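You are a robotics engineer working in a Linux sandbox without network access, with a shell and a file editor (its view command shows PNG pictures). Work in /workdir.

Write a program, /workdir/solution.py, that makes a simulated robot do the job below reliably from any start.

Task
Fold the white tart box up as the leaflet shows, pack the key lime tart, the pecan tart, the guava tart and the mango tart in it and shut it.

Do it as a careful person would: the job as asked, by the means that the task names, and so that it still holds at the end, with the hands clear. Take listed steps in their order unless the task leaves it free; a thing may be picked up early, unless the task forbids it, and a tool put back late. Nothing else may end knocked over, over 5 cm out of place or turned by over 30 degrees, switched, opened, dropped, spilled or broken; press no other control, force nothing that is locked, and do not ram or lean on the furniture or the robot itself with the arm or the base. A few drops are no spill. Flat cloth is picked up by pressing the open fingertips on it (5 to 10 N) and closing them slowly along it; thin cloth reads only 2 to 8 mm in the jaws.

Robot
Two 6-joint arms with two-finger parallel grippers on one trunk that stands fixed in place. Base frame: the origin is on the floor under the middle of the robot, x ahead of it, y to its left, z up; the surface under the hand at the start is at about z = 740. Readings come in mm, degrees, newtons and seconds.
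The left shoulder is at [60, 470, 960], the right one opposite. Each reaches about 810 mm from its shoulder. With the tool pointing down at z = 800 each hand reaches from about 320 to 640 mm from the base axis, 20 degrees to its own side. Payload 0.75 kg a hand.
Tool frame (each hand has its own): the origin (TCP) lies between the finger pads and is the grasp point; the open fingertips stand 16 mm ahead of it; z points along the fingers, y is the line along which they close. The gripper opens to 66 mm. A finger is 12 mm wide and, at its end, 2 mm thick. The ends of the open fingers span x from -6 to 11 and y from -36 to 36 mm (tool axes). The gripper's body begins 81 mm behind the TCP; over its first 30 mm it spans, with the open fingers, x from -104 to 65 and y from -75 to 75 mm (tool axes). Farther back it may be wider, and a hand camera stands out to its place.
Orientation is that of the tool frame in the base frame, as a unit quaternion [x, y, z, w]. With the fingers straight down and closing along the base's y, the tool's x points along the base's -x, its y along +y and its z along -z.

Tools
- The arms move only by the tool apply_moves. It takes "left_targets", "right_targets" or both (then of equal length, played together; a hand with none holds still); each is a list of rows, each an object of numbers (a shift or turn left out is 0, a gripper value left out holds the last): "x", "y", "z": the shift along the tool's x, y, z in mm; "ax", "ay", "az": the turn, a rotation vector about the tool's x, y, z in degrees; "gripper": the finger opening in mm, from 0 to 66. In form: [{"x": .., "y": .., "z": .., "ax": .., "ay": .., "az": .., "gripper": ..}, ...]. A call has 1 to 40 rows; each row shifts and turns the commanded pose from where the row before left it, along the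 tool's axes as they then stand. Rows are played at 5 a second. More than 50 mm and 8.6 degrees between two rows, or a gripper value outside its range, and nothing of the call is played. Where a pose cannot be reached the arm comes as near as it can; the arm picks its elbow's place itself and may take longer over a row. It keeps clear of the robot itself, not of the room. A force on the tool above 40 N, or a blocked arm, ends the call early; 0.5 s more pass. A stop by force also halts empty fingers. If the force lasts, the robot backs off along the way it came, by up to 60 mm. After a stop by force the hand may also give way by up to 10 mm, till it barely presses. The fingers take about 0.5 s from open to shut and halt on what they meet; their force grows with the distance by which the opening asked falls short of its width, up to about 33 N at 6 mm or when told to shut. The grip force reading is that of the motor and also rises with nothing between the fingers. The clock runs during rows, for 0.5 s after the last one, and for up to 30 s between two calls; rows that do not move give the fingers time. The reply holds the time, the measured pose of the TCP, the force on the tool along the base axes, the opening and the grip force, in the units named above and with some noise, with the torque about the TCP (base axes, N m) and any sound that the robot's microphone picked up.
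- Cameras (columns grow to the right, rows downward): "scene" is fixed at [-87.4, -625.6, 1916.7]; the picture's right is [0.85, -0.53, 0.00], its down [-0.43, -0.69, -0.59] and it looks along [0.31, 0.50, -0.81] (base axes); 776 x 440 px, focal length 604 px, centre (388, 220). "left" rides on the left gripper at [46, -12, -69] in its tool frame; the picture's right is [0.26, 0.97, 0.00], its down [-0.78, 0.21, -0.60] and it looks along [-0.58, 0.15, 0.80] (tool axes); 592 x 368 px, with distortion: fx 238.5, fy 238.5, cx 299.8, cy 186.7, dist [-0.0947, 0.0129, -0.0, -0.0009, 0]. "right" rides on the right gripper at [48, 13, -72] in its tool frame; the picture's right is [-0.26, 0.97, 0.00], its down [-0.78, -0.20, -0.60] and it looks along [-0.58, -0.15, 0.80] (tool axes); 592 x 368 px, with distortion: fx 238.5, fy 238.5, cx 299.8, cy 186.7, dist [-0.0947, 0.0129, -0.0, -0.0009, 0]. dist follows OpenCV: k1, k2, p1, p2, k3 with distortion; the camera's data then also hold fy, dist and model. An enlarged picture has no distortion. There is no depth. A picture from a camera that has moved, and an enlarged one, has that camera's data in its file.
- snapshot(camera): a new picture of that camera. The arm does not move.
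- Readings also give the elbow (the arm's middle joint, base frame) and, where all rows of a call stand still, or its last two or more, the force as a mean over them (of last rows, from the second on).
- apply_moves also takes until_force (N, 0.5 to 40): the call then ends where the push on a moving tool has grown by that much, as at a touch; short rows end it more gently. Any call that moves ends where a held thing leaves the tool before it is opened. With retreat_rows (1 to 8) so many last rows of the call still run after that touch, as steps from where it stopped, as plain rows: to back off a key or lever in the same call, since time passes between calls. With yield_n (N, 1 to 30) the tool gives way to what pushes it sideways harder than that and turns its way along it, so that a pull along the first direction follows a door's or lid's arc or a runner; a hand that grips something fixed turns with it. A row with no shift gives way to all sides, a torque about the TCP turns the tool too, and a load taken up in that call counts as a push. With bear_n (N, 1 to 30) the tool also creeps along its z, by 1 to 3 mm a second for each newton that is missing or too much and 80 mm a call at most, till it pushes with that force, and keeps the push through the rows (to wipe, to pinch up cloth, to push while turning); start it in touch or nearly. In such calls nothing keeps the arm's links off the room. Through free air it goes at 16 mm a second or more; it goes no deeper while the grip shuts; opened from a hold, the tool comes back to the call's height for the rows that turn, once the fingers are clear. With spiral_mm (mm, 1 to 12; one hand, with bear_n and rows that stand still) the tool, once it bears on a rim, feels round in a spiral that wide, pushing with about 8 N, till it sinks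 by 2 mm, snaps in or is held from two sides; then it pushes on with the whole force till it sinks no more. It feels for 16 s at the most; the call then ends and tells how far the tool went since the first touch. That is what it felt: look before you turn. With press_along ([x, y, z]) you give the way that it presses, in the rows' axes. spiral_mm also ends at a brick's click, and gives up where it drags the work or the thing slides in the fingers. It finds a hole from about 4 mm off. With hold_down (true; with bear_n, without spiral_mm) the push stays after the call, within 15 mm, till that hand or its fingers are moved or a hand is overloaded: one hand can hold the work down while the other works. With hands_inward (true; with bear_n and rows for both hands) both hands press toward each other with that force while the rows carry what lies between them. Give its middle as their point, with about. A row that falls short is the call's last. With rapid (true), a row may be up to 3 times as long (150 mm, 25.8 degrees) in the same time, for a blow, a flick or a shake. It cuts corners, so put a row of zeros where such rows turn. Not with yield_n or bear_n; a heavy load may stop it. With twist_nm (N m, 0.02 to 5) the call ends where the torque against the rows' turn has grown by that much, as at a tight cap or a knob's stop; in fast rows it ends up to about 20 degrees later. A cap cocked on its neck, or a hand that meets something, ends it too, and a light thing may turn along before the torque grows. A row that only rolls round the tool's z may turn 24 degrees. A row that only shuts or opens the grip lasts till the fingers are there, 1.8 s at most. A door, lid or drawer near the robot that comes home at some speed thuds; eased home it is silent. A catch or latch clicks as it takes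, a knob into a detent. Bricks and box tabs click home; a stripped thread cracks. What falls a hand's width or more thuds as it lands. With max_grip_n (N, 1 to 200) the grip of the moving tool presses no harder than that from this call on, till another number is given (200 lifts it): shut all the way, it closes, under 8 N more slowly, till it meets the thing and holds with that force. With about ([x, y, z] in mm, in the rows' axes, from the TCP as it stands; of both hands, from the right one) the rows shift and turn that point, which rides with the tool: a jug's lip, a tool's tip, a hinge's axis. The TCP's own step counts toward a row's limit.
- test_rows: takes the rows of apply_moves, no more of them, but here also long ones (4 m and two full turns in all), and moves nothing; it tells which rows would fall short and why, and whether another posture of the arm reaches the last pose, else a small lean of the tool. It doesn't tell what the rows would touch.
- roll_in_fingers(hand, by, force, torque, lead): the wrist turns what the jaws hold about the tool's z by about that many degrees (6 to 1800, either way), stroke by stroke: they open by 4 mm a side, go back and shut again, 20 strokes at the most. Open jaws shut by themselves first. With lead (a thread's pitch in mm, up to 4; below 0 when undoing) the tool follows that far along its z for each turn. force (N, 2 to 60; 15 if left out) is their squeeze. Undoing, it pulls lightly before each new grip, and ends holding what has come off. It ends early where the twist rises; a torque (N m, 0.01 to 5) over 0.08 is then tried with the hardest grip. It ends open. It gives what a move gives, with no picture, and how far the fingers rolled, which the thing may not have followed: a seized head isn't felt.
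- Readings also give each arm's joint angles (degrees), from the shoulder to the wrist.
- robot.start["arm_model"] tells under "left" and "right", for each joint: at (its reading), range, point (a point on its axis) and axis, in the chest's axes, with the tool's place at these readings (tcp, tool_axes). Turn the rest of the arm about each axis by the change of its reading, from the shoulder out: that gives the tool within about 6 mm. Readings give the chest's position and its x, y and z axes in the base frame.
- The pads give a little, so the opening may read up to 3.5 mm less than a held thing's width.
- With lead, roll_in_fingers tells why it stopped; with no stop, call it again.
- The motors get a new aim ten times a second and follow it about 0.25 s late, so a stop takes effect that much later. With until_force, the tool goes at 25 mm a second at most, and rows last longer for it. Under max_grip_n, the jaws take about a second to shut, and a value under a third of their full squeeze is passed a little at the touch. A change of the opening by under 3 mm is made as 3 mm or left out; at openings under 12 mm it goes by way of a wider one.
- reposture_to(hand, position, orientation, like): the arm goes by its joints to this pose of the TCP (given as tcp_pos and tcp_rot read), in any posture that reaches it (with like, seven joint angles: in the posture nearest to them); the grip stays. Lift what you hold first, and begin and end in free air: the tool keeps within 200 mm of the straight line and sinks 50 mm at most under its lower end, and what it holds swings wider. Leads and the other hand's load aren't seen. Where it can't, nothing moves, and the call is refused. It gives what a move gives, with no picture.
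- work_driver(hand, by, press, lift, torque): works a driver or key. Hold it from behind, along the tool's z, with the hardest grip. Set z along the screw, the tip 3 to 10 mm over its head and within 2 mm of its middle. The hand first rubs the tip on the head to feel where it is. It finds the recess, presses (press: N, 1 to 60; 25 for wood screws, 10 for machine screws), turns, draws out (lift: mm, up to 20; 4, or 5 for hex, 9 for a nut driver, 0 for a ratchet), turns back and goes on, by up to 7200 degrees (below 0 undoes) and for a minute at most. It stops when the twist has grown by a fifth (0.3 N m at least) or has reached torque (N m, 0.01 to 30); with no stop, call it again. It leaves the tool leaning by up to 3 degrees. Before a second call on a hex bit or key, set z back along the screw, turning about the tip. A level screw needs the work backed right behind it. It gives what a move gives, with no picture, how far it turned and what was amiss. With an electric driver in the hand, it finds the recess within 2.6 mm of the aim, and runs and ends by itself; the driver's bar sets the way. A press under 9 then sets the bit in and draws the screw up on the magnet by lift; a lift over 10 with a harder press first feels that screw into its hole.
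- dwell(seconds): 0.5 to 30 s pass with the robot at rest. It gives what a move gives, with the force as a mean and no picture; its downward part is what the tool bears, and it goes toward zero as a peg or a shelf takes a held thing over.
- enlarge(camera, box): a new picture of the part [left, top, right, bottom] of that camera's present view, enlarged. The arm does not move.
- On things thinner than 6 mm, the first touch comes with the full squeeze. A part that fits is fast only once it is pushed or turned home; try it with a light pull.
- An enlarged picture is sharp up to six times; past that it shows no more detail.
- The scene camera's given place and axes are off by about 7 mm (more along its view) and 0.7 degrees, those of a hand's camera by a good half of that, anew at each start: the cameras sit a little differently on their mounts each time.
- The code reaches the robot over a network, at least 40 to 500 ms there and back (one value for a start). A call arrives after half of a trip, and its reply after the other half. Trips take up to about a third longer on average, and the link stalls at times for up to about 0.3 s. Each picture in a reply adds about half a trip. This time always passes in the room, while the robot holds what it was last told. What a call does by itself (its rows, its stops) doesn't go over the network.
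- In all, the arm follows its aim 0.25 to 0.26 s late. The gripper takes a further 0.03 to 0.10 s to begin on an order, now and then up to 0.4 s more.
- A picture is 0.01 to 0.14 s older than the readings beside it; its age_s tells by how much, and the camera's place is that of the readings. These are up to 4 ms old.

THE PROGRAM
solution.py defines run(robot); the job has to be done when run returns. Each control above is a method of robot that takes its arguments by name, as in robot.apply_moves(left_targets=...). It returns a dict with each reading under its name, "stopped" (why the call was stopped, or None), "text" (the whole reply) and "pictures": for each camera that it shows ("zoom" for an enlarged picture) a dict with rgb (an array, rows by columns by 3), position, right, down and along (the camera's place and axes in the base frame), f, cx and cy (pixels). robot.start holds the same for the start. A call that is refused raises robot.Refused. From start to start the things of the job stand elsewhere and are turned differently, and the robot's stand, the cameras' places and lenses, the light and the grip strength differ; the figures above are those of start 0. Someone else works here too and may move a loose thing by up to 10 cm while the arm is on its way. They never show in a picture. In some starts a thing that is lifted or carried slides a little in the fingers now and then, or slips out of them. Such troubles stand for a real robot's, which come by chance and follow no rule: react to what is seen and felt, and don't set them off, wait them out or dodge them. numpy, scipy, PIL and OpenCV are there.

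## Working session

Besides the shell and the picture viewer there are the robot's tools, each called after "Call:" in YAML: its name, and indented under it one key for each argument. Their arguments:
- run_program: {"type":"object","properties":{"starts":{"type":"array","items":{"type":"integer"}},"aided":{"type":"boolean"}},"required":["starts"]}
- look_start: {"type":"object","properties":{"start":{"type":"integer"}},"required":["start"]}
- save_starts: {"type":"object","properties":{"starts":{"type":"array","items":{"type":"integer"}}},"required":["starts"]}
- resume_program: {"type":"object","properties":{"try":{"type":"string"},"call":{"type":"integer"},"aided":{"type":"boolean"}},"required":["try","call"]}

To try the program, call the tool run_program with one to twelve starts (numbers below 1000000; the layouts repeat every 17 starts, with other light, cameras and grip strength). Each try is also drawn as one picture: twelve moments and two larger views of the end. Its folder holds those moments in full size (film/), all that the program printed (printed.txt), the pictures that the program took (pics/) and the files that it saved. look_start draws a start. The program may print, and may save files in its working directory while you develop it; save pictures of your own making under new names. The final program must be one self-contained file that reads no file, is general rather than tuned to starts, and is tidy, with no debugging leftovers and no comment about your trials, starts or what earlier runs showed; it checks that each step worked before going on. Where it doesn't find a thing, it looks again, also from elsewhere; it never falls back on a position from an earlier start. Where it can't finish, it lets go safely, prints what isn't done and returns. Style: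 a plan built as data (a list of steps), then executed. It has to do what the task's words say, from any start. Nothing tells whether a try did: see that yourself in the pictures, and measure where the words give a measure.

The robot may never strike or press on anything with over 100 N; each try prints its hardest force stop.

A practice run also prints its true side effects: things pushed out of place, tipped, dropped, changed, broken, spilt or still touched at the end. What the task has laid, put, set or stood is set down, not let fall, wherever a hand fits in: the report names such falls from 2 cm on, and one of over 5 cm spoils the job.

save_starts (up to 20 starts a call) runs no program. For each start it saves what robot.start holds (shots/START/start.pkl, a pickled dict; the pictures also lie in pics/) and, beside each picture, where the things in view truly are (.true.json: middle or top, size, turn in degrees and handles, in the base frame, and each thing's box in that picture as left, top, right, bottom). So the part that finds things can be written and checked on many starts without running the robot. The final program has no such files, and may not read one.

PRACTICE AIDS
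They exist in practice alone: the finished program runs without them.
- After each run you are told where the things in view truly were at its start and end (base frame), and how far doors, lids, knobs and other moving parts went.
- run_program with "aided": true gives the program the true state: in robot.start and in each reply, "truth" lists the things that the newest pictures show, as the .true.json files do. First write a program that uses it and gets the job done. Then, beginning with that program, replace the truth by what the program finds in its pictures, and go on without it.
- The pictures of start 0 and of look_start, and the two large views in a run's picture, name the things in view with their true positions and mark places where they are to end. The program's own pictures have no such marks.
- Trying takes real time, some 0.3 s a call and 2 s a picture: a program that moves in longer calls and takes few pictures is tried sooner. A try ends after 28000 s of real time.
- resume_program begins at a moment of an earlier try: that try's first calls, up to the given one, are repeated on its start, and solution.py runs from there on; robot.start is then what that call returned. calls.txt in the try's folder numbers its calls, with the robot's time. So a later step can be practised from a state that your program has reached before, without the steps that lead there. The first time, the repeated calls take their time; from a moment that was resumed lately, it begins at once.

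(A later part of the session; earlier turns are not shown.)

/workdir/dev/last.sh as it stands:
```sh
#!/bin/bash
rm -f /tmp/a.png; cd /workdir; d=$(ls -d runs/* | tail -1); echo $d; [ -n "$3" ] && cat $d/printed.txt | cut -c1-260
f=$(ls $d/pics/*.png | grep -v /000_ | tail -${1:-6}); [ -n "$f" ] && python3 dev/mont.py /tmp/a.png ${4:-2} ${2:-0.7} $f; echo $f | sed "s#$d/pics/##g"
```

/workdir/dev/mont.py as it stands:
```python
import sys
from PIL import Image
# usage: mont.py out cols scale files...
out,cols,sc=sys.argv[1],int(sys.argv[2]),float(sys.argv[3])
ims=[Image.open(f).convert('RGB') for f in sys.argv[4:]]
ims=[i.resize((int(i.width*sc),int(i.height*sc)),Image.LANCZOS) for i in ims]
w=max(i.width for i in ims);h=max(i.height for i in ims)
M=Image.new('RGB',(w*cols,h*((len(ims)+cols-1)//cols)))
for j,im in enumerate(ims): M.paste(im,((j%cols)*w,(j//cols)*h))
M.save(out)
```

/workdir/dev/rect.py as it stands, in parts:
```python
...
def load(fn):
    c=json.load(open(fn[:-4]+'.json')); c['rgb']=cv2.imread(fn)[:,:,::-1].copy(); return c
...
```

Call:
resume_program:
  try: "056_start13"
  call: 194
  aided: true

```text
start 13: the program ran to its end; ended at 574 s after 19 calls; force stops 0; side effects: none; picture: runs/057_start13/film.png
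truly, at the start (base frame, mm): white tart box middle [410.0, 72.0, 741.0], turned -7.0 degrees; key lime tart middle [544.0, -239.0, 754.0], turned 113.0 degrees; white tart box inside top [410.0, 74.0, 743.0], turned -7.0 degrees; pecan tart middle [511.0, -164.0, 754.0], turned 138.0 degrees; guava tart middle [469.0, -272.0, 754.0], turned 163.0 degrees; mango tart middle [436.0, -196.0, 754.0], turned -172.0 degrees; small baking tin middle [490.0, -218.0, 744.0], turned 113.0 degrees; white tart box left side middle [292.0, 87.0, 741.0], turned to 0.0 degrees (shut 90.0, open 0.0); white tart box left front ear middle [279.0, -20.0, 741.0], turned to -0.0 degrees (shut 90.0, open 0.0); white tart box left back ear middle [306.0, 194.0, 741.0], turned to 0.0 degrees (shut 90.0, open 0.0); white tart box inner wall middle [389.0, -94.0, 741.0], turned to -0.0 degrees (shut 90.0, open 0.0); white tart box front wall middle [396.0, -35.0, 741.0], turned to -0.0 degrees (shut 90.0, open 0.0); white tart box wall top middle [392.0, -65.0, 741.0], turned to -0.0 degrees (shut 90.0, open 0.0); white tart box back wall middle [423.0, 180.0, 741.0], turned to -0.0 degrees (shut 90.0, open 0.0); white tart box left lid wing middle [330.0, 299.0, 741.0], turned to 0.0 degrees (shut 90.0, open 0.0); white tart box right front ear middle [513.0, -49.0, 741.0], turned to -0.0 degrees (shut 90.0, open 0.0)
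truly, at the end (base frame, mm): white tart box middle [337.0, 22.0, 742.0], turned 5.0 degrees; key lime tart middle [544.0, -239.0, 754.0], turned 113.0 degrees; white tart box inside top [337.0, 23.0, 743.0], turned 5.0 degrees; pecan tart middle [511.0, -164.0, 754.0], turned 138.0 degrees; guava tart middle [469.0, -272.0, 754.0], turned 163.0 degrees; mango tart middle [436.0, -196.0, 754.0], turned -172.0 degrees; white tart box back wall middle [330.0, 104.0, 768.0], turned to 87.8 degrees (shut 90.0, open 0.0); white tart box wall top middle [343.0, -57.0, 794.0], turned to 90.9 degrees (shut 90.0, open 0.0); white tart box right back ear middle [393.0, 105.0, 768.0], turned to 89.5 degrees (shut 90.0, open 0.0); white tart box left back ear middle [269.0, 95.0, 768.0], turned to 89.5 degrees (shut 90.0, open 0.0); white tart box inner wall middle [343.0, -53.0, 768.0], turned to 88.4 degrees (shut 90.0, open 0.0); white tart box front wall middle [343.0, -60.0, 768.0], turned to 89.5 degrees (shut 90.0, open 0.0); white tart box lid middle [336.0, 29.0, 791.0], turned to 94.7 degrees (shut 90.0, open 0.0); white tart box lid flap middle [342.0, -48.0, 766.0], turned to 85.1 degrees (shut 90.0, open 0.0); white tart box left front ear middle [281.0, -61.0, 768.0], turned to 89.6 degrees (shut 90.0, open 0.0); white tart box right lid wing middle [422.0, 33.0, 771.0], turned to 93.1 degrees (shut 90.0, open 0.0)
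truly, parts that move: white tart box left side turns from 90 (shut) to 0 (open) degrees: 0 at the start, 0 to 90 on the way, 90 at the end; white tart box left front ear turns from 90 (shut) to 0 (open) degrees: -0 at the start, -0 to 89.6 on the way, 89.6 at the end; white tart box left back ear turns from 90 (shut) to 0 (open) degrees: 0 at the start, 0 to 90 on the way, 89.5 at the end; white tart box inner wall turns from 90 (shut) to 0 (open) degrees: -0 at the start, -0 to 89.7 on the way, 88.4 at the end; white tart box front wall turns from 90 (shut) to 0 (open) degrees: -0 at the start, -0 to 90 on the way, 89.5 at the end; white tart box wall top turns from 90 (shut) to 0 (open) degrees: -0 at the start, -0 to 90.9 on the way, 90.9 at the end; white tart box back wall turns from 90 (shut) to 0 (open) degrees: -0 at the start, -0 to 90.5 on the way, 87.8 at the end; white tart box left lid wing turns from 90 (shut) to 0 (open) degrees: 0 at the start, 0 to 93.4 on the way, 93.2 at the end
lid 39.90074044302755 7.3
#197 t=526.8 L [  6.3  21.4 126.3] e=[ 3.2  1.4 -0.9] F=[-5.   7.2  1.5] w=0.0 | box 339,35,2 5 t1 al=91 bw=90.5 llw=93.4 lid=39.2 rlw=93.6 lf=54.2
#198 t=528.5 L [ 5.4 -4.3 99.4] e=[2.3 1.1 0.6] F=[-4.7  8.2  2.7] w=0.0 | box 339,35,1 5 t0 al=91 bw=90.5 llw=93.4 lid=62.5 rlw=93.6 lf=54.1
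#201 t=538.7 R [  6.8 -61.4 109.6] e=[ 0.7 -0.2  2. ] F=[1.  0.  3.9] w=44.7 | box 336,36,0 5 t0 al=90 bw=90.1 llw=93.4 lid=66.0 rlw=93.6 lf=58.9
#202 t=541.4 L [ 7.2 99.5 41.4] e=[ 1.5  0.6 -0.6] F=[-4.8  4.4  4.1] w=0.0 | box 336,36,0 5 t0 al=90 bw=90.3 llw=93.4 lid=66.1 rlw=93.6 lf=58.9
#204 t=544.5 L [ 6.1 82.6 41.9] e=[ 0.3 -2.  -0.1] F=[-6.   6.3  2.7] w=0.0 R [  6.6 -52.1 103.5] e=[-0.3  3.1  3.5] F=[ 1.1 -0.9  4.5] w=37.9 | box 336,35,0 5 t0 al=89 bw=89.2 llw=93.4 lid=65.2 rlw=93.6 lf=90.2
#205 t=546.0 L [ 6.4 83.1 42. ] e=[ 0.7 -2.2 -0. ] F=[-5.6  7.1  3.1] w=0.0 R [  6.4 -47.1  95.9] e=[0.  2.4 3.2] F=[ 2.5 -1.2  4. ] w=35.3 | box 336,35,0 5 t0 al=89 bw=89.0 llw=93.4 lid=67.5 rlw=93.5 lf=106.5
#206 t=548.2 L [ 6.8 82.3 42.3] e=[ 1.2 -2.8  0.3] F=[-3.   4.8  2.9] w=0.0 R [  7.  -50.5  77.1] e=[-0.   3.7  4.1] F=[ 1.8 -0.9  3.5] w=35.7 | box 336,34,0 5 t0 al=90 bw=89.2 llw=93.4 lid=75.2 rlw=93.5 lf=107.9
#208 t=551.4 L [ 6.6 94.7 41.9] e=[ 0.9 -2.7 -0.1] F=[-2.8  2.3  1.9] w=0.0 R [  5.3 -62.5  81.1] e=[-0.9  2.9  2.3] F=[-5.5 -7.2  1.6] w=65.8 | box 337,23,0 5 t0 al=86 bw=86.5 llw=93.2 lid=80.2 rlw=93.4 lf=92.9
#209 t=553.8 R [  5.7 -69.3  49.4] e=[-1.1 -2.3 -7.1] F=[-0.4  0.1  8. ] w=65.8 | box 337,22,0 5 t0 al=88 bw=87.8 lid=94.7 rlw=93.1 lf=85.1
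#210 t=558.7 L [ 7.2 94.9 41.9] e=[ 1.6 -3.2 -0.1] F=[-1.9  1.6  2.2] w=0.0 R [  5.7 -69.1  49.3] e=[-1.1 -2.2 -7.3] F=[-0.9 -0.2  9.4] w=65.7 | box 337,22,0 5 t0 al=88 bw=87.8 lid=94.7 rlw=93.1 lf=85.1
#211 t=562.0 L [  6.6 141.3  70.9] e=[ 1.2 -1.9  0.9] F=[ 4.3 -4.3 -5.6] w=0.0 R [  8.2 -67.  124.1] e=[ 1.2  0.2 -0.5] F=[-0.5 -0.8 -4.4] w=65.7 | box 337,22,1 5 t0 al=88 bw=87.8 lid=94.7 rlw=93.1 lf=85.1
#212 t=573.0 L [  5.5 142.3  71.6] e=[ 0.1 -0.9  1.6] F=[ 3.3 -3.  -4.5] w=0.0 R [  9.8 -65.5 128.9] e=[2.7 1.8 4.3] F=[ 0.4  1.  -3.1] w=65.7 | box 337,22,1 5 t0 al=88 bw=87.8 lid=94.7 rlw=93.1 lf=85.1
#213 t=None L [  5.5 142.3  71.6] e=[ 0.1 -0.9  1.6] F=[ 3.3 -3.  -4.5] w=0.0 R [  9.8 -65.5 128.9] e=[2.7 1.8 4.3] F=[ 0.4  1.  -3.1] w=65.7 | box 337,22,1 5 t0 al=88 bw=87.8 lid=94.7 rlw=93.1 lf=85.1
```

```bash
cd /workdir; dev/last.sh 2 0.7 "" 2; head -c 900 runs/057*/printed.txt
```

```text
runs/057_start13
266_zoom.png 273_zoom.png
lid 39.90074044302755 7.3
#197 t=526.8 L [  6.3  21.4 126.3] e=[ 3.2  1.4 -0.9] F=[-5.   7.2  1.5] w=0.0 | box 339,35,2 5 t1 al=91 bw=90.5 llw=93.4 lid=39.2 rlw=93.6 lf=54.2
#198 t=528.5 L [ 5.4 -4.3 99.4] e=[2.3 1.1 0.6] F=[-4.7  8.2  2.7] w=0.0 | box 339,35,1 5 t0 al=91 bw=90.5 llw=93.4 lid=62.5 rlw=93.6 lf=54.1
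#201 t=538.7 R [  6.8 -61.4 109.6] e=[ 0.7 -0.2  2. ] F=[1.  0.  3.9] w=44.7 | box 336,36,0 5 t0 al=90 bw=90.1 llw=93.4 lid=66.0 rlw=93.6 lf=58.9
#202 t=541.4 L [ 7.2 99.5 41.4] e=[ 1.5  0.6 -0.6] F=[-4.8  4.4  4.1] w=0.0 | box 336,36,0 5 t0 al=90 bw=90.3 llw=93.4 lid=66.1 rlw=93.6 lf=58.9
#204 t=544.5 L [ 6.1 82.6 41.9] e=[ 0.3 -2.  -0.1] F=[-6.   6.3  2.7] w=0.0 R [  6.6 -52.1 103.5] e=[-0.3  3.1  3.5] F=[ 1.1 -0.9  4.5] w=37.9 | box 336,35,0 5 t0 al=89 bw=89.2 llw=93.4 lid=65.2 rlw=93.6 lf=90.2
#205 t=546.0 L [ 6.4 83.1 42. ] e=[ 0.7 -2.2 -0. ] F=[-5.6  7.1  3.1] w=0.0 R [  
```

View /tmp/a.png

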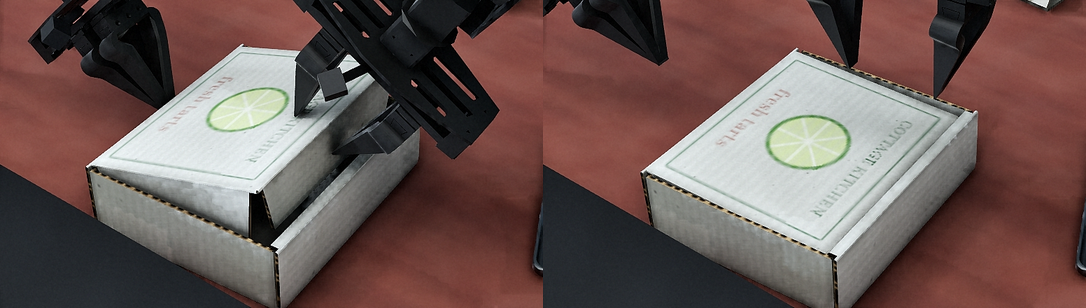

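```bash
cd /workdir; cat dev/rect.py; python3 - <<'E'
import json
for s in range(17):
    T={}
    for c in ('scene','left','right'):
        for t in json.load(open(f'shots/{s}/pics/000_{c}.true.json'))['things']: T[t['name']]=t
    t=T.get('small baking tin'); 
    import numpy as np
    y=np.radians(t['yaw']); ext=85*(abs(np.cos(y))+abs(np.sin(y)))
    print(s,t['centre'][:2],t['yaw'],t['size'],'ymax',round(t['centre'][1]+ext),[k for k in T if 'box' not in k and 'tart' not in k and 'tin' not in k], [T[k]['size'] for k in T if k.endswith('tart')][:2])
E
```

```text
import sys,json; sys.path.insert(0,'dev')
from lib0 import *
import cv2
def load(fn):
    c=json.load(open(fn[:-4]+'.json')); c['rgb']=cv2.imread(fn)[:,:,::-1].copy(); return c
def proj(c,P):
    d=np.asarray(P,float)-c['position']; z=d@np.array(c['along']); x=d@np.array(c['right'])/z; y=d@np.array(c['down'])/z
    if 'dist' in c:
        k1,k2,p1,p2,k3=c['dist']; r=x*x+y*y; k=1+k1*r+k2*r*r+k3*r**3
        x,y=x*k+2*p1*x*y+p2*(r+2*x*x),y*k+p1*(r+2*y*y)+2*p2*x*y
    return np.stack([c['cx']+c['f']*x,c['cy']+c.get('fy',c['f'])*y],-1)
if __name__=='__main__':
    S=3; R=rz(np.radians(-7.3)); o=np.array([410,73.5,743])
    v,u=np.mgrid[170:-170:-1/S,-230:360:1/S]
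    P=np.stack([v,u,0*u],-1)@R.T+o
    out=np.zeros(u.shape+(3,),np.uint8)
    for n in (2,3,4,5):
        c=load(f'runs/004_start13/pics/00{n}_zoom.png'); uv=(proj(c,P)-0.5).astype(np.float32)
        im=cv2.remap(c['rgb'],uv[...,0],uv[...,1],cv2.INTER_CUBIC); h,w=c['rgb'].shape[:2]
        ok=(uv[...,0]>2)&(uv[...,0]<w-3)&(uv[...,1]>2)&(uv[...,1]<h-3); out[ok]=im[ok]
    np.save('/tmp/rect.npy',out)
    for y in range(-200,360,50):
        X=int((y+230)*S); cv2.line(out,(X,0),(X,20),(255,255,0)); cv2.putText(out,str(y),(X+2,32),0,0.5,(255,255,0))
    for x in range(-150,170,50):
        Y=int((170-x)*S); cv2.line(out,(0,Y),(20,Y),(255,255,0)); cv2.putText(out,str(x),(22,Y+5),0,0.5,(255,255,0))
    cv2.imwrite('/tmp/a.png',out[:,:,::-1])
0 [337.0, -301.0] 12.0 [170.0, 170.0, 8.0] ymax -200 [] [[51.0, 50.0, 20.0], [51.0, 50.0, 20.0]]
1 [470.0, -213.0] -94.0 [170.0, 170.0, 8.0] ymax -122 [] [[51.0, 50.0, 20.0], [51.0, 50.0, 20.0]]
2 [439.0, -277.0] 34.0 [170.0, 170.0, 8.0] ymax -159 [] [[51.0, 50.0, 20.0], [51.0, 50.0, 20.0]]
3 [345.0, -303.0] 90.0 [170.0, 170.0, 8.0] ymax -218 [] [[51.0, 50.0, 20.0], [51.0, 50.0, 20.0]]
4 [410.0, -357.0] 149.0 [170.0, 170.0, 8.0] ymax -240 [] [[51.0, 50.0, 20.0], [51.0, 50.0, 20.0]]
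5 [374.0, -107.0] -137.0 [170.0, 170.0, 8.0] ymax 13 [] [[51.0, 50.0, 20.0], [51.0, 50.0, 20.0]]
6 [476.0, -229.0] 166.0 [170.0, 170.0, 8.0] ymax -126 [] [[51.0, 50.0, 20.0], [51.0, 50.0, 20.0]]
7 [394.0, -147.0] 96.0 [170.0, 170.0, 8.0] ymax -54 [] [[51.0, 50.0, 20.0], [51.0, 50.0, 20.0]]
8 [505.0, -332.0] 82.0 [170.0, 170.0, 8.0] ymax -236 [] [[51.0, 50.0, 20.0], [51.0, 50.0, 20.0]]
9 [454.0, -327.0] 30.0 [170.0, 170.0, 8.0] ymax -211 [] [[51.0, 50.0, 20.0], [51.0, 50.0, 20.0]]
10 [453.0, -293.0] 97.0 [170.0, 170.0, 8.0] ymax -198 [] [[51.0, 50.0, 20.0], [51.0, 50.0, 20.0]]
11 [464.0, -158.0] -62.0 [170.0, 170.0, 8.0] ymax -43 [] [[51.0, 50.0, 20.0], [51.0, 50.0, 20.0]]Traceback (most recent call last):
  File "<stdin>", line 8, in <module>
TypeError: 'NoneType' object is not subscriptable
```

```bash
cd /workdir; ls; ls dev; wc -l dev/*.py; cat dev/core.py
```

```text
__pycache__
dev
pics
runs
shots
solution.py
start0
cal.py
cal2.py
cal3.py
cal4.py
chk.py
core.py
devrig.py
exp.py
fing.py
fitj.py
fitj2.py
fitk.py
hand.py
last.sh
lib0.py
log.py
mk.sh
mock.py
mont.py
plot.py
rect.py
steps.py
vision.py
   36 dev/cal.py
   30 dev/cal2.py
   39 dev/cal3.py
   36 dev/cal4.py
   23 dev/chk.py
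  169 dev/core.py
  108 dev/devrig.py
    4 dev/exp.py
   18 dev/fing.py
   25 dev/fitj.py
   30 dev/fitj2.py
   25 dev/fitk.py
   30 dev/hand.py
   93 dev/lib0.py
    8 dev/log.py
   39 dev/mock.py
   10 dev/mont.py
   16 dev/plot.py
   26 dev/rect.py
  412 dev/steps.py
  110 dev/vision.py
 1287 total
import numpy as np, cv2
from scipy.spatial.transform import Rotation
from scipy.optimize import least_squares

SIDES = ('left', 'right')
X, Y, Z = np.eye(3)
MIRROR = np.diag([1., -1, 1])
DOWN = np.diag([-1., 1, -1])
TIP = 16.


def unit(v):
    v = np.asarray(v, float)
    return v / np.linalg.norm(v)


def rot(axis, deg):
    k = unit(axis)
    c, s = np.cos(np.radians(deg)), np.sin(np.radians(deg))
    return c * np.eye(3) + s * np.array([[0, -k[2], k[1]], [k[2], 0, -k[0]], [-k[1], k[0], 0]]) + (1 - c) * np.outer(k, k)


def rotvec(R):
    return np.degrees(Rotation.from_matrix(R).as_rotvec())


def turn(v):
    return Rotation.from_rotvec(np.radians(v)).as_matrix()


def frame(z, y):
    z = unit(z)
    y = unit(np.asarray(y, float) - z * (z @ y))
    return np.column_stack([np.cross(y, z), y, z])


SHOULDER = np.array([60., -470, 960])
UPPER, FORE, WRIST = np.array([60., 0, 300]), 300., 199.8
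LIMITS = np.array([[-175, 175], [-104, 70], [2, 178], [-175, 175], [-105, 126], [-175, 175]], float)
STRAIGHT = np.array([[0, 0, 1.], [0, 1, 0], [-1, 0, 0]])


def links(side, q):
    """Tool pose, joint axes and points on them; the left arm is the mirror image of the right."""
    R1 = rot(Z, q[0])
    elbow = SHOULDER + R1 @ rot(Y, q[1]) @ UPPER
    R3 = R1 @ rot(Y, q[1] + q[2] - 90)
    wrist = elbow + R3[:, 0] * FORE
    R4 = R3 @ rot(X, q[3])
    R6 = R4 @ rot(Y, q[4]) @ rot(X, q[5])
    p, R = wrist + R6[:, 0] * WRIST, R6 @ STRAIGHT
    axes = np.array([Z, R1[:, 1], R1[:, 1], R3[:, 0], R4[:, 1], R6[:, 0]])
    points = np.array([SHOULDER, SHOULDER, elbow, wrist, wrist, wrist])
    if side == 'left':
        return MIRROR @ p, MIRROR @ R @ MIRROR, -axes @ MIRROR, points @ MIRROR
    return p, R, axes, points


def forward(side, q):
    return links(side, q)[:2]


def inverse(side, p, R, near=None):
    if side == 'left':
        p, R = MIRROR @ p, MIRROR @ R @ MIRROR
    R6 = R @ STRAIGHT.T
    w = p - R6[:, 0] * WRIST - SHOULDER
    d, upper = np.linalg.norm(w), np.linalg.norm(UPPER)
    if d > upper + FORE - 1 or d < 100:
        return None
    rise = np.degrees(np.arcsin(w[2] / d))
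    a = np.degrees(np.arccos((upper ** 2 + d * d - FORE ** 2) / (2 * upper * d)))
    b = np.degrees(np.arccos((FORE ** 2 + d * d - upper ** 2) / (2 * FORE * d)))
    q1 = np.degrees(np.arctan2(w[1], w[0]))
    q2 = 90 - rise - a - np.degrees(np.arctan2(UPPER[0], UPPER[2]))
    M = (rot(Z, q1) @ rot(Y, b - rise)).T @ R6
    q = np.r_[q1, q2, b - rise + 90 - q2, np.degrees([np.arctan2(M[1, 0], -M[2, 0]), np.arccos(np.clip(M[0, 0], -1, 1)),
                                                      np.arctan2(M[0, 1], M[0, 2])])]
    if near is None:
        return q
    both = [near + (v - near + 180) % 360 - 180 for v in (q, q + [0, 0, 0, 180, -2 * q[4], 180])]
    return min(both, key=lambda v: np.abs(v - near).sum())


def weight_torque(side, q):
    p, R, axes, points = links(side, q)
    masses = ((1, 0.8, (points[1] + points[2]) / 2), (3, 0.9, (points[2] + points[3]) / 2), (5, 1.0, points[3] + R[:, 2] * 80))
    torque = np.zeros(6)
    for last, mass, centre in masses:
        torque[:last + 1] += np.einsum('ij,ij->i', axes, np.cross(centre - points, -Z * mass * 9.81e-3))[:last + 1]
    return torque


SAG = np.array([0, -0.125, -0.05, 0, 0, 0])
FRICTION = np.array([0.16, 1.05, 0.38, 0.13, 0.14, 0.17])


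STIFFNESS = np.array([130, 190, 280, 60, 130, 30.])


def lead(side, q, way, push=None):
    """How far the joints' command has to lie ahead of q, against weight and friction and to push with a force."""
    g = weight_torque(side, q)
    friction = FRICTION.copy()
    friction[1] += 0.07 * (g[1] - 7.3)
    ahead = SAG * g + friction * way
    if push is not None:
        p, R, axes, points = links(side, q)
        ahead += np.degrees(np.cross(axes, p + TIP * R[:, 2] - points) @ push / 1000 / STIFFNESS)
    return ahead


class Unreachable(Exception):
    pass


class Arm:
    """One arm: keeps track of its commanded pose and turns paths of the fingertips into rows."""

    def __init__(self, side, reading):
        self.side = side
        self.offsets, self.shift = np.zeros(6), np.zeros(3)
        self.read(reading)
        self.q = self.q_read.copy()
        self.way = np.array([0, 0.35, 0, 0, 0, 0])
        self.aim = forward(side, self.q + lead(side, self.q, self.way))
        self.grip = self.width

    def read(self, reading):
        s = self.side
        q = np.array(reading[s + '_joint angles'], float)[[0, 1, 3, 4, 5, 6]]
        self.R_read = Rotation.from_quat(reading[s + '_tcp_rot']).as_matrix()
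        self.p_read = np.array(reading[s + '_tcp_pos'], float)
        fine = inverse(s, self.p_read, self.R_read, q)
        self.q_read = fine if fine is not None and np.abs(fine - q).max() < 0.6 else q
        self.width, self.moment = reading[s + '_width'], np.array(reading[s + '_moment'], float)
        self.force = np.array(reading.get(s + '_mean force', reading[s + '_force']), float)

    def tip(self, q):
        p, R = forward(self.side, q + self.offsets)
        return p + self.shift + TIP * R[:, 2], R

    def joints(self, tip, R, near):
        q = inverse(self.side, tip - self.shift - TIP * R[:, 2], R, near + self.offsets)
        q = None if q is None else q - self.offsets
        if q is None or np.any(q < LIMITS[:, 0] + 2) or np.any(q > LIMITS[:, 1] - 2):
            raise Unreachable(f'{self.side} hand cannot reach {np.round(tip)} {q}')
        return q

    def rows(self, path):
        """path: one (tip, R, grip) a row. Gives (row, state) pairs."""
        q, way, (p, R), out = self.q, self.way, self.aim, []
        for tip, Q, grip, push in path:
            new = self.joints(tip, Q, q)
            way = np.clip(way + (new - q) / 0.06, -1, 1)
            q = new
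            p1, R1 = forward(self.side, q + lead(self.side, q, way, push) + getattr(self, 'extra', 0))
            row = dict(zip(('x', 'y', 'z', 'ax', 'ay', 'az'), map(float, np.r_[R.T @ (p1 - p), rotvec(R.T @ R1)])))
            if grip is not None:
                row['gripper'] = float(grip)
            p, R = p1, R1
            out.append((row, (q, way, (p, R))))
        return out

    def learn(self, gain):
        """After a move through free air, put the miss down to the tracked command."""
        now = inverse(self.side, *self.aim, self.q)
        if now is not None:
            self.aim = forward(self.side, now + gain * (self.q_read - self.q))
```

```bash
cd /workdir; cat dev/vision.py dev/hand.py dev/devrig.py dev/mk.sh dev/last.sh
```

```text
# ---------------------------------------------------------------- the box

CARD = 3.


def _both(half):
    return half + [(-x, y) for x, y in half[::-1]]


def _panels():
    """name: (parent, a point on the crease, its axis, outline), all in the flat blank's axes: x across, y toward the lid."""
    P = {'base': (None, None, None, _both([(91.4, -83.2), (91.4, 79.8)])),
         'front': ('base', (0, -83.2), -X, _both([(92.6, -136.2), (92.6, -83.2)])),
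         'rim': ('front', (0, -136.2), -X, _both([(88.4, -143.1), (88.4, -136.2)])),
         'inner': ('rim', (0, -143.1), -X, _both([(32.8, -192.7), (34.8, -195.6), (65.8, -195.6), (67.8, -192.7),
                                                 (85.6, -192.7), (88.4, -143.1)])),
         'back': ('base', (0, 79.8), X, _both([(91.2, 79.8), (91.2, 132.9)])),
         'lid': ('back', (0, 132.9), X, _both([(87.3, 132.9), (87.3, 286)])),
         'flap': ('lid', (0, 286), X, _both([(82, 286), (70.3, 331.2)]))}
    for s, tag in ((1, '+'), (-1, '-')):
        def own(points):
            return [(s * x, y) for x, y in points[::s]]
        P['side' + tag] = ('base', (s * 91.4, 0), -s * Y, own([(91.4, -80.2), (144.2, -80.2), (144.2, 76.6), (91.4, 76.6)]))
        P['front ear' + tag] = ('side' + tag, (0, -80), -X, own([(94.7, -138.7), (132, -138.7), (142, -119), (142, -80), (94.7, -80)]))
        P['back ear' + tag] = ('side' + tag, (0, 76.4), X, own([(94.7, 76.4), (142, 76.4), (142, 116.7), (132.3, 136.7), (94.7, 136.7)]))
        P['wing' + tag] = ('lid', (s * 86.8, 0), -s * Y, own([(86.8, 139.3), (97.7, 142.6), (104.5, 147.5), (114, 159), (122.3, 172),
                                                            (131.1, 188.4), (131.1, 262), (86.8, 278.8)]))
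    return P


PANELS = _panels()


def fold(angles):
    """For each panel, the turn and shift that take it from the flat blank to where it is at these crease angles."""
    out = {}
    for name, (parent, point, axis, _) in PANELS.items():
        if parent is None:
            out[name] = np.eye(3), np.zeros(3)
        else:
            R, t = out[parent]
            Q, c = rot(axis, angles.get(name, 0.)), np.r_[point, CARD / 2]
            out[name] = R @ Q, t + R @ (c - Q @ c)
    return out


def _rim_samples(spacing=4.):
    """Points along the cut edges of the blank: panel, place and outward direction."""
    outlines = {n: np.array(p[3], np.float32) for n, p in PANELS.items()}
    out = []
    for name, poly in outlines.items():
        for a, b in zip(poly, np.roll(poly, -1, 0)):
            length = np.linalg.norm(b - a)
            normal = np.array([b[1] - a[1], a[0] - b[0]]) / length
            count = int(length / spacing)
            for k in range(count):
                p = a + (b - a) * (k + 0.5) / count
                probe = tuple(map(float, p + normal))
                if all(cv2.pointPolygonTest(o, probe, False) < 0 for o in outlines.values()):
                    gap = all(cv2.pointPolygonTest(o, tuple(map(float, p + 6 * normal)), False) < 0 for o in outlines.values())
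                    out.append((name, np.r_[p, 0], np.r_[normal, 0], gap))
    return [np.array(c) for c in zip(*out)]


RIM_PANEL, RIM_POINT, RIM_NORMAL, RIM_OPEN = _rim_samples()


class View:
    """A picture with its camera."""

    def __init__(self, picture):
        self.rgb = np.asarray(picture['rgb'], np.float32)
        self.p = np.array(picture['position'], float)
        self.R = turn(rotvec(np.column_stack([picture[k] for k in ('right', 'down', 'along')])))
        self.f = np.array([picture['f'], picture.get('fy', picture['f'])], float)
        self.c = np.array([picture['cx'], picture['cy']], float) - 0.5
        self.dist = np.array(picture.get('dist', np.zeros(5)), float)

    def pixels(self, local):
        z = np.maximum(local[..., 2], 1e-3)
        x, y = local[..., 0] / z, local[..., 1] / z
        k1, k2, p1, p2, k3 = self.dist
        r = np.minimum(x * x + y * y, 6.)
        return np.stack([x * k + 2 * p1 * x * y + p2 * (r + 2 * x * x), y * k + p1 * (r + 2 * y * y) + 2 * p2 * x * y], -1) * self.f + self.c

    def project(self, points):
        return self.pixels((points - self.p) @ self.R)

    def rays(self, uv):
        uv = np.asarray(uv, float)
        guess = (uv - self.c) / self.f
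        for _ in range(12):
            local = np.concatenate([guess, np.ones(guess.shape[:-1] + (1,))], -1)
            guess = guess + (uv - self.pixels(local)) / self.f
        return local @ self.R.T

    def on_level(self, uv, z):
        d = self.rays(uv)
        return self.p + d * ((z - self.p[2]) / d[..., 2])[..., None]

    def inside(self, uv, margin=2):
        h, w = self.rgb.shape[:2]
        return (uv[..., 0] > margin) & (uv[..., 1] > margin) & (uv[..., 0] < w - 1 - margin) & (uv[..., 1] < h - 1 - margin)

    def sample(self, uv, image=None):
        uv = np.clip(uv, -9999, 9999).astype(np.float32)
        return cv2.remap(self.rgb if image is None else image, uv[..., 0], uv[..., 1], cv2.INTER_LINEAR, borderMode=cv2.BORDER_REPLICATE)


# ---------------------------------------------------------------- the shape of the hands

def hand_boxes(side, width):
    """The hand as boxes in the tool's axes: (low corner, high corner)."""
    s, w = (-1 if side == 'left' else 1), width / 2
    boxes = [((-36, -50, -112), (36, 50, -81)), ((-20, -75, -112), (20, 75, -81)), ((-104, -25, -130), (-30, 25, -85)),
             ((36, 13 * s - 14, -88), (65, 13 * s + 14, -58)), ((-38, -32, -200), (32, 32, -112))]
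    for z0, z1, x0, x1, thick in ((6, 16, -5, 10, 6), (-10, 6, -8, 13, 13), (-30, -10, -12, 16, 21), (-81, -30, -20, 22, 38)):
        boxes += [((x0, w, z0), (x1, w + thick, z1)), ((x0, -w - thick, z0), (x1, -w, z1))]
    return np.array(boxes, float)


def box_points(boxes, count=4):
    grid = np.stack(np.meshgrid(*[np.linspace(0, 1, count)] * 3), -1).reshape(-1, 3)
    grid = grid[np.any((grid == 0) | (grid == 1), 1)]
    return (boxes[:, :1] + grid * (boxes[:, 1:] - boxes[:, :1])).reshape(-1, 3)


def box_distance(points, boxes):
    d = np.abs(points[:, None] - boxes.mean(1)) - (boxes[:, 1] - boxes[:, 0]) / 2
    return np.linalg.norm(np.maximum(d, 0), axis=2) + np.minimum(d.max(2), 0)


def hands_apart(poses, widths):
    """Least distance between the two hands; poses: (TCP, R) of the left and the right one."""
    boxes = [hand_boxes(s, w) for s, w in zip(SIDES, widths)]
    return min(box_distance((box_points(boxes[a], 5) @ poses[a][1].T + poses[a][0] - poses[b][0]) @ poses[b][1], boxes[b]).min()
               for a, b in ((0, 1), (1, 0)))
import pickle, os, time
np.set_printoptions(precision=1, suppress=True, linewidth=170)
class Rig:
    mute=(); hush=False
    def __init__(s,robot,resume=None):
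        s.robot=robot; s.T={}; s.n=0; s.states={}
        s.arm={h:Arm(h,robot.start) for h in SIDES} if resume is None else None
        if resume:
            import glob
            st=pickle.load(open(glob.glob(f'/workdir/runs/{resume[0]}_*/states.pkl')[0],'rb'))
            s.states={k:v for k,v in st.items() if k<=resume[1]}
            s.n=resume[1]; a,s.T=pickle.loads(st[s.n]); s.arm={}
            for h in SIDES: s.arm[h]=Arm.__new__(Arm); s.arm[h].__dict__.update(a[h])
        s.take(robot.start,0)
    def take(s,r,n=1):
        s.n+=n; s.last=r
        for t in r.get('truth',[]) or []:
            t=dict(t,n=s.n); s.T[t['name'].replace('white tart box ','')]=t
        if 'left_tcp_pos' in r:
            for a in s.arm.values(): a.read(r)
        if n and r.get('stopped'):
            for a in s.arm.values(): a.q=a.q_read.copy(); a.aim=(a.p_read,a.R_read); a.push=np.zeros(3); a.extra=np.zeros(6)
        s.keep(); return r
    def keep(s):
        s.states[s.n]=pickle.dumps(({h:a.__dict__ for h,a in s.arm.items()},s.T)); pickle.dump(s.states,open('states.pkl','wb'))
    def call(s,name,**kw): return s.take(getattr(s.robot,name)(**kw))
    def dense(s,h,way,step,spin):
        a=s.arm[h]; p,R=a.tip(a.q); out=[]; f0=getattr(a,'push',np.zeros(3))
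        for w in way:
            q=p if w[0] is None else np.array(w[0],float); Q=R if len(w)<2 or w[1] is None else w[1]; g=w[2] if len(w)>2 else None; f=np.array(w[3],float) if len(w)>3 and w[3] is not None else np.zeros(3)
            v=rotvec(R.T@Q); n=max(1,int(np.ceil(max(np.linalg.norm(q-p)/step,np.linalg.norm(v)/spin,np.linalg.norm(f-f0)/4)-1e-6)))
            out+=[(p+(q-p)*k/n,R@turn(v*k/n),g,f0+(f-f0)*k/n) for k in range(1,n+1)]; p,R,f0=q,Q,f
        a.push=f0
        return out
    def go(s,left=None,right=None,step=25,spin=5,free=False,quiet=False,**kw):
        before={h:getattr(s.arm[h],'push',np.zeros(3)) for h in SIDES}
        for k in range(6):
            for h in SIDES: s.arm[h].push=before[h]
            P={h:s.dense(h,v,step*.7**k,spin*.7**k) for h,v in (('left',left),('right',right)) if v}
            n=max(map(len,P.values()))
            P={h:s.arm[h].rows(v+[v[-1]]*(n-len(v))) for h,v in P.items()}
            if all(np.linalg.norm([r[c] for c in 'xyz'])<49 and np.linalg.norm([r[c] for c in ('ax','ay','az')])<8.4 for v in P.values() for r,_ in v): break
        worst=99; low=99
        for i in range(n):
            Q=[(P[h][i][1][0] if h in P else s.arm[h].q) for h in SIDES]; T=[s.arm[h].tip(q) for h,q in zip(SIDES,Q)]; T=[(p-TIP*R[:,2],R) for p,R in T]
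            W=[P[h][i][0].get('gripper',s.arm[h].width) if h in P else s.arm[h].width for h in SIDES]
            if i%2==0 or i==n-1: worst=min(worst,hands_apart(T,W))
            for h,(p,R),w in zip(SIDES,T,W): low=min(low,(box_points(hand_boxes(h,w)[:5],2)@R.T+p)[:,2].min()-740)
        if worst<12 or low<5: print(f'WARN before #{s.n+1}: hands {worst:.0f} apart, body {low:.0f} over table')
        for i in range(0,n,40):
            r=s.call('apply_moves',**{h+'_targets':[a for a,b in v[i:i+40]] for h,v in P.items()},**kw)
            for h,v in P.items(): a=s.arm[h]; a.q,a.way,a.aim=v[i:i+40][-1][1]
            if r['stopped'] or 'out of reach' in r['text']:
                print('STOP',r['stopped'],[l for l in r['text'].split('\n') if 'reach' in l])
                for h in SIDES: a=s.arm[h]; a.q=a.q_read.copy(); a.aim=(a.p_read,a.R_read); a.push=np.zeros(3); a.extra=np.zeros(6)
                break
            extra=[l for l in r['text'].split('\n') if not l.startswith(('left_','right_','time','chest','left joints','right joints','stops so'))]
            if any(extra): print('TEXT',extra)
        if not quiet and not s.hush: s.show(P)
        if free:
            for h in P: s.arm[h].learn(0.6)
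        s.keep(); return r
    def settle(s,h,tries=3,tol=0.8,limit=14,quiet=False):
        a=s.arm[h]; a.extra=getattr(a,'extra',np.zeros(6))
        for k in range(tries):
            if np.linalg.norm(a.tip(a.q)[0]-a.tip(a.q_read)[0])<tol: break
            a.extra=a.extra+0.9*(a.q-a.q_read); m=np.linalg.norm(a.tip(a.q+a.extra)[0]-a.tip(a.q)[0])
            a.extra*=min(1,limit/m)
            s.go(**{h:[(None,None,None,getattr(a,'push',None))]*2},quiet=True)
        if not quiet: s.show([h])
    def relax(s,h): s.arm[h].extra=np.zeros(6)
    def show(s,hs=SIDES):
        o=f"#{s.n} t={s.last.get('time')}"
        for h in hs:
            a=s.arm[h]; p,R=a.tip(a.q_read); c,C=a.tip(a.q)
            o+=f" {h[0].upper()} {s.tobox(p)} e={p-c} F={a.force} w={a.width}"
        print(o,'|',s.angles())
    def angles(s):
        b=s.T.get('white tart box'); o=f"box {b['centre'][0]:.0f},{b['centre'][1]:.0f},{b['centre'][2]-741:.0f} {b['yaw']:.0f} t{b['tilt']} " if b else ''
        if 'lid' in s.T and s.T['lid']['n']==s.n and s.T['lid']['centre'][2]>745: q=s.tobox(np.array(s.T['lid']['pivot'])); o+=f"al={np.degrees(np.arctan2(q[2]-1.5,q[1]-79.8)):.0f} "
        return o+' '.join(f"{''.join(w[0] for w in k.split()) if k!='lid' else k}={t['now']:.1f}" for k,t in s.T.items() if 'now' in t and t['n']==s.n and abs(t["now"])>0.25 and not any(w in k for w in s.mute))
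    def boxpose(s):
        if 'inside' not in s.T: return np.zeros(3),np.eye(3)
        t=s.T['inside']; o,R=np.array(t['top'])-[0,0,3],rot(Z,t['yaw']); o[2]=740
        N={k:v for k,v in {'front wall':(0,-83.2),'right side':(91.4,-1.7),'left side':(-91.4,-1.7),'back wall':(0,79.8)}.items() if k in s.T and s.T[k]['n']==t['n']}
        if len(N)<3: return o,R
        A=np.array(list(N.values())); P=np.array([s.T[k]['pivot'][:2] for k in N]); a,b=A-A.mean(0),P-P.mean(0)
        R=rot(Z,np.degrees(np.arctan2((a[:,0]*b[:,1]-a[:,1]*b[:,0]).sum(),(a*b).sum())))
        return np.r_[P.mean(0)-R[:2,:2]@A.mean(0),740],R
    def tobox(s,p):
        o,R=s.boxpose(); return R.T@(p-o)
    def B(s,*p):
        o,R=s.boxpose(); return o+R@np.array(p,float)
    def tool(s,lean,y):
        """lean: (x,y) of the direction in which the fingers point, in degrees from straight down; y: closing direction; box axes"""
        o,R=s.boxpose(); a=np.hypot(*lean)
        z=np.r_[np.array(lean)/max(a,1e-9)*np.sin(np.radians(a)),-np.cos(np.radians(a))]
        return R@frame(z,np.array(y,float))
    def zoom(s,p,half=110,camera='scene'):
        c=s.cam; d=np.array(p)-c['position']; z=d@c['along']; u=c['cx']+c['f']*(d@c['right'])/z; v=c['cy']+c['f']*(d@c['down'])/z; w=half*c['f']/z
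        return s.call('enlarge',camera='scene',box=[int(max(0,u-w)),int(max(0,v-w*.57)),int(min(776,u+w)),int(min(440,v+w*.57))])
def rig(robot,start,resume=None):
    d=Rig(robot,resume)
    if start==13:
        for h,c in (('left',[-0.66,-0.48,0.37,1.95,0.76,-3.68,3.65,1.09,-2.47]),('right',[-0.42,-0.05,-0.11,0.96,1.66,0.9,5.06,1.68,-2.59])): d.arm[h].offsets,d.arm[h].shift=np.array(c[:6]),np.array(c[6:])
    d.cam=pickle.load(open(f'/workdir/shots/{start}/start.pkl','rb'))['pictures']['scene']; return d

def at(p,R,off,g=None,f=None): return (np.array(p,float)-R@np.array(off,float),R,g,f)
#!/bin/bash
cd /workdir; cat > dev/exp.py; cat dev/core.py $(ls dev/vision.py 2>/dev/null) dev/hand.py dev/devrig.py dev/steps.py dev/exp.py > solution.py; python3 dev/mock.py $1 2>&1 | tail -${2:-12}
#!/bin/bash
rm -f /tmp/a.png; cd /workdir; d=$(ls -d runs/* | tail -1); echo $d; [ -n "$3" ] && cat $d/printed.txt | cut -c1-260
f=$(ls $d/pics/*.png | grep -v /000_ | tail -${1:-6}); [ -n "$f" ] && python3 dev/mont.py /tmp/a.png ${4:-2} ${2:-0.7} $f; echo $f | sed "s#$d/pics/##g"
```

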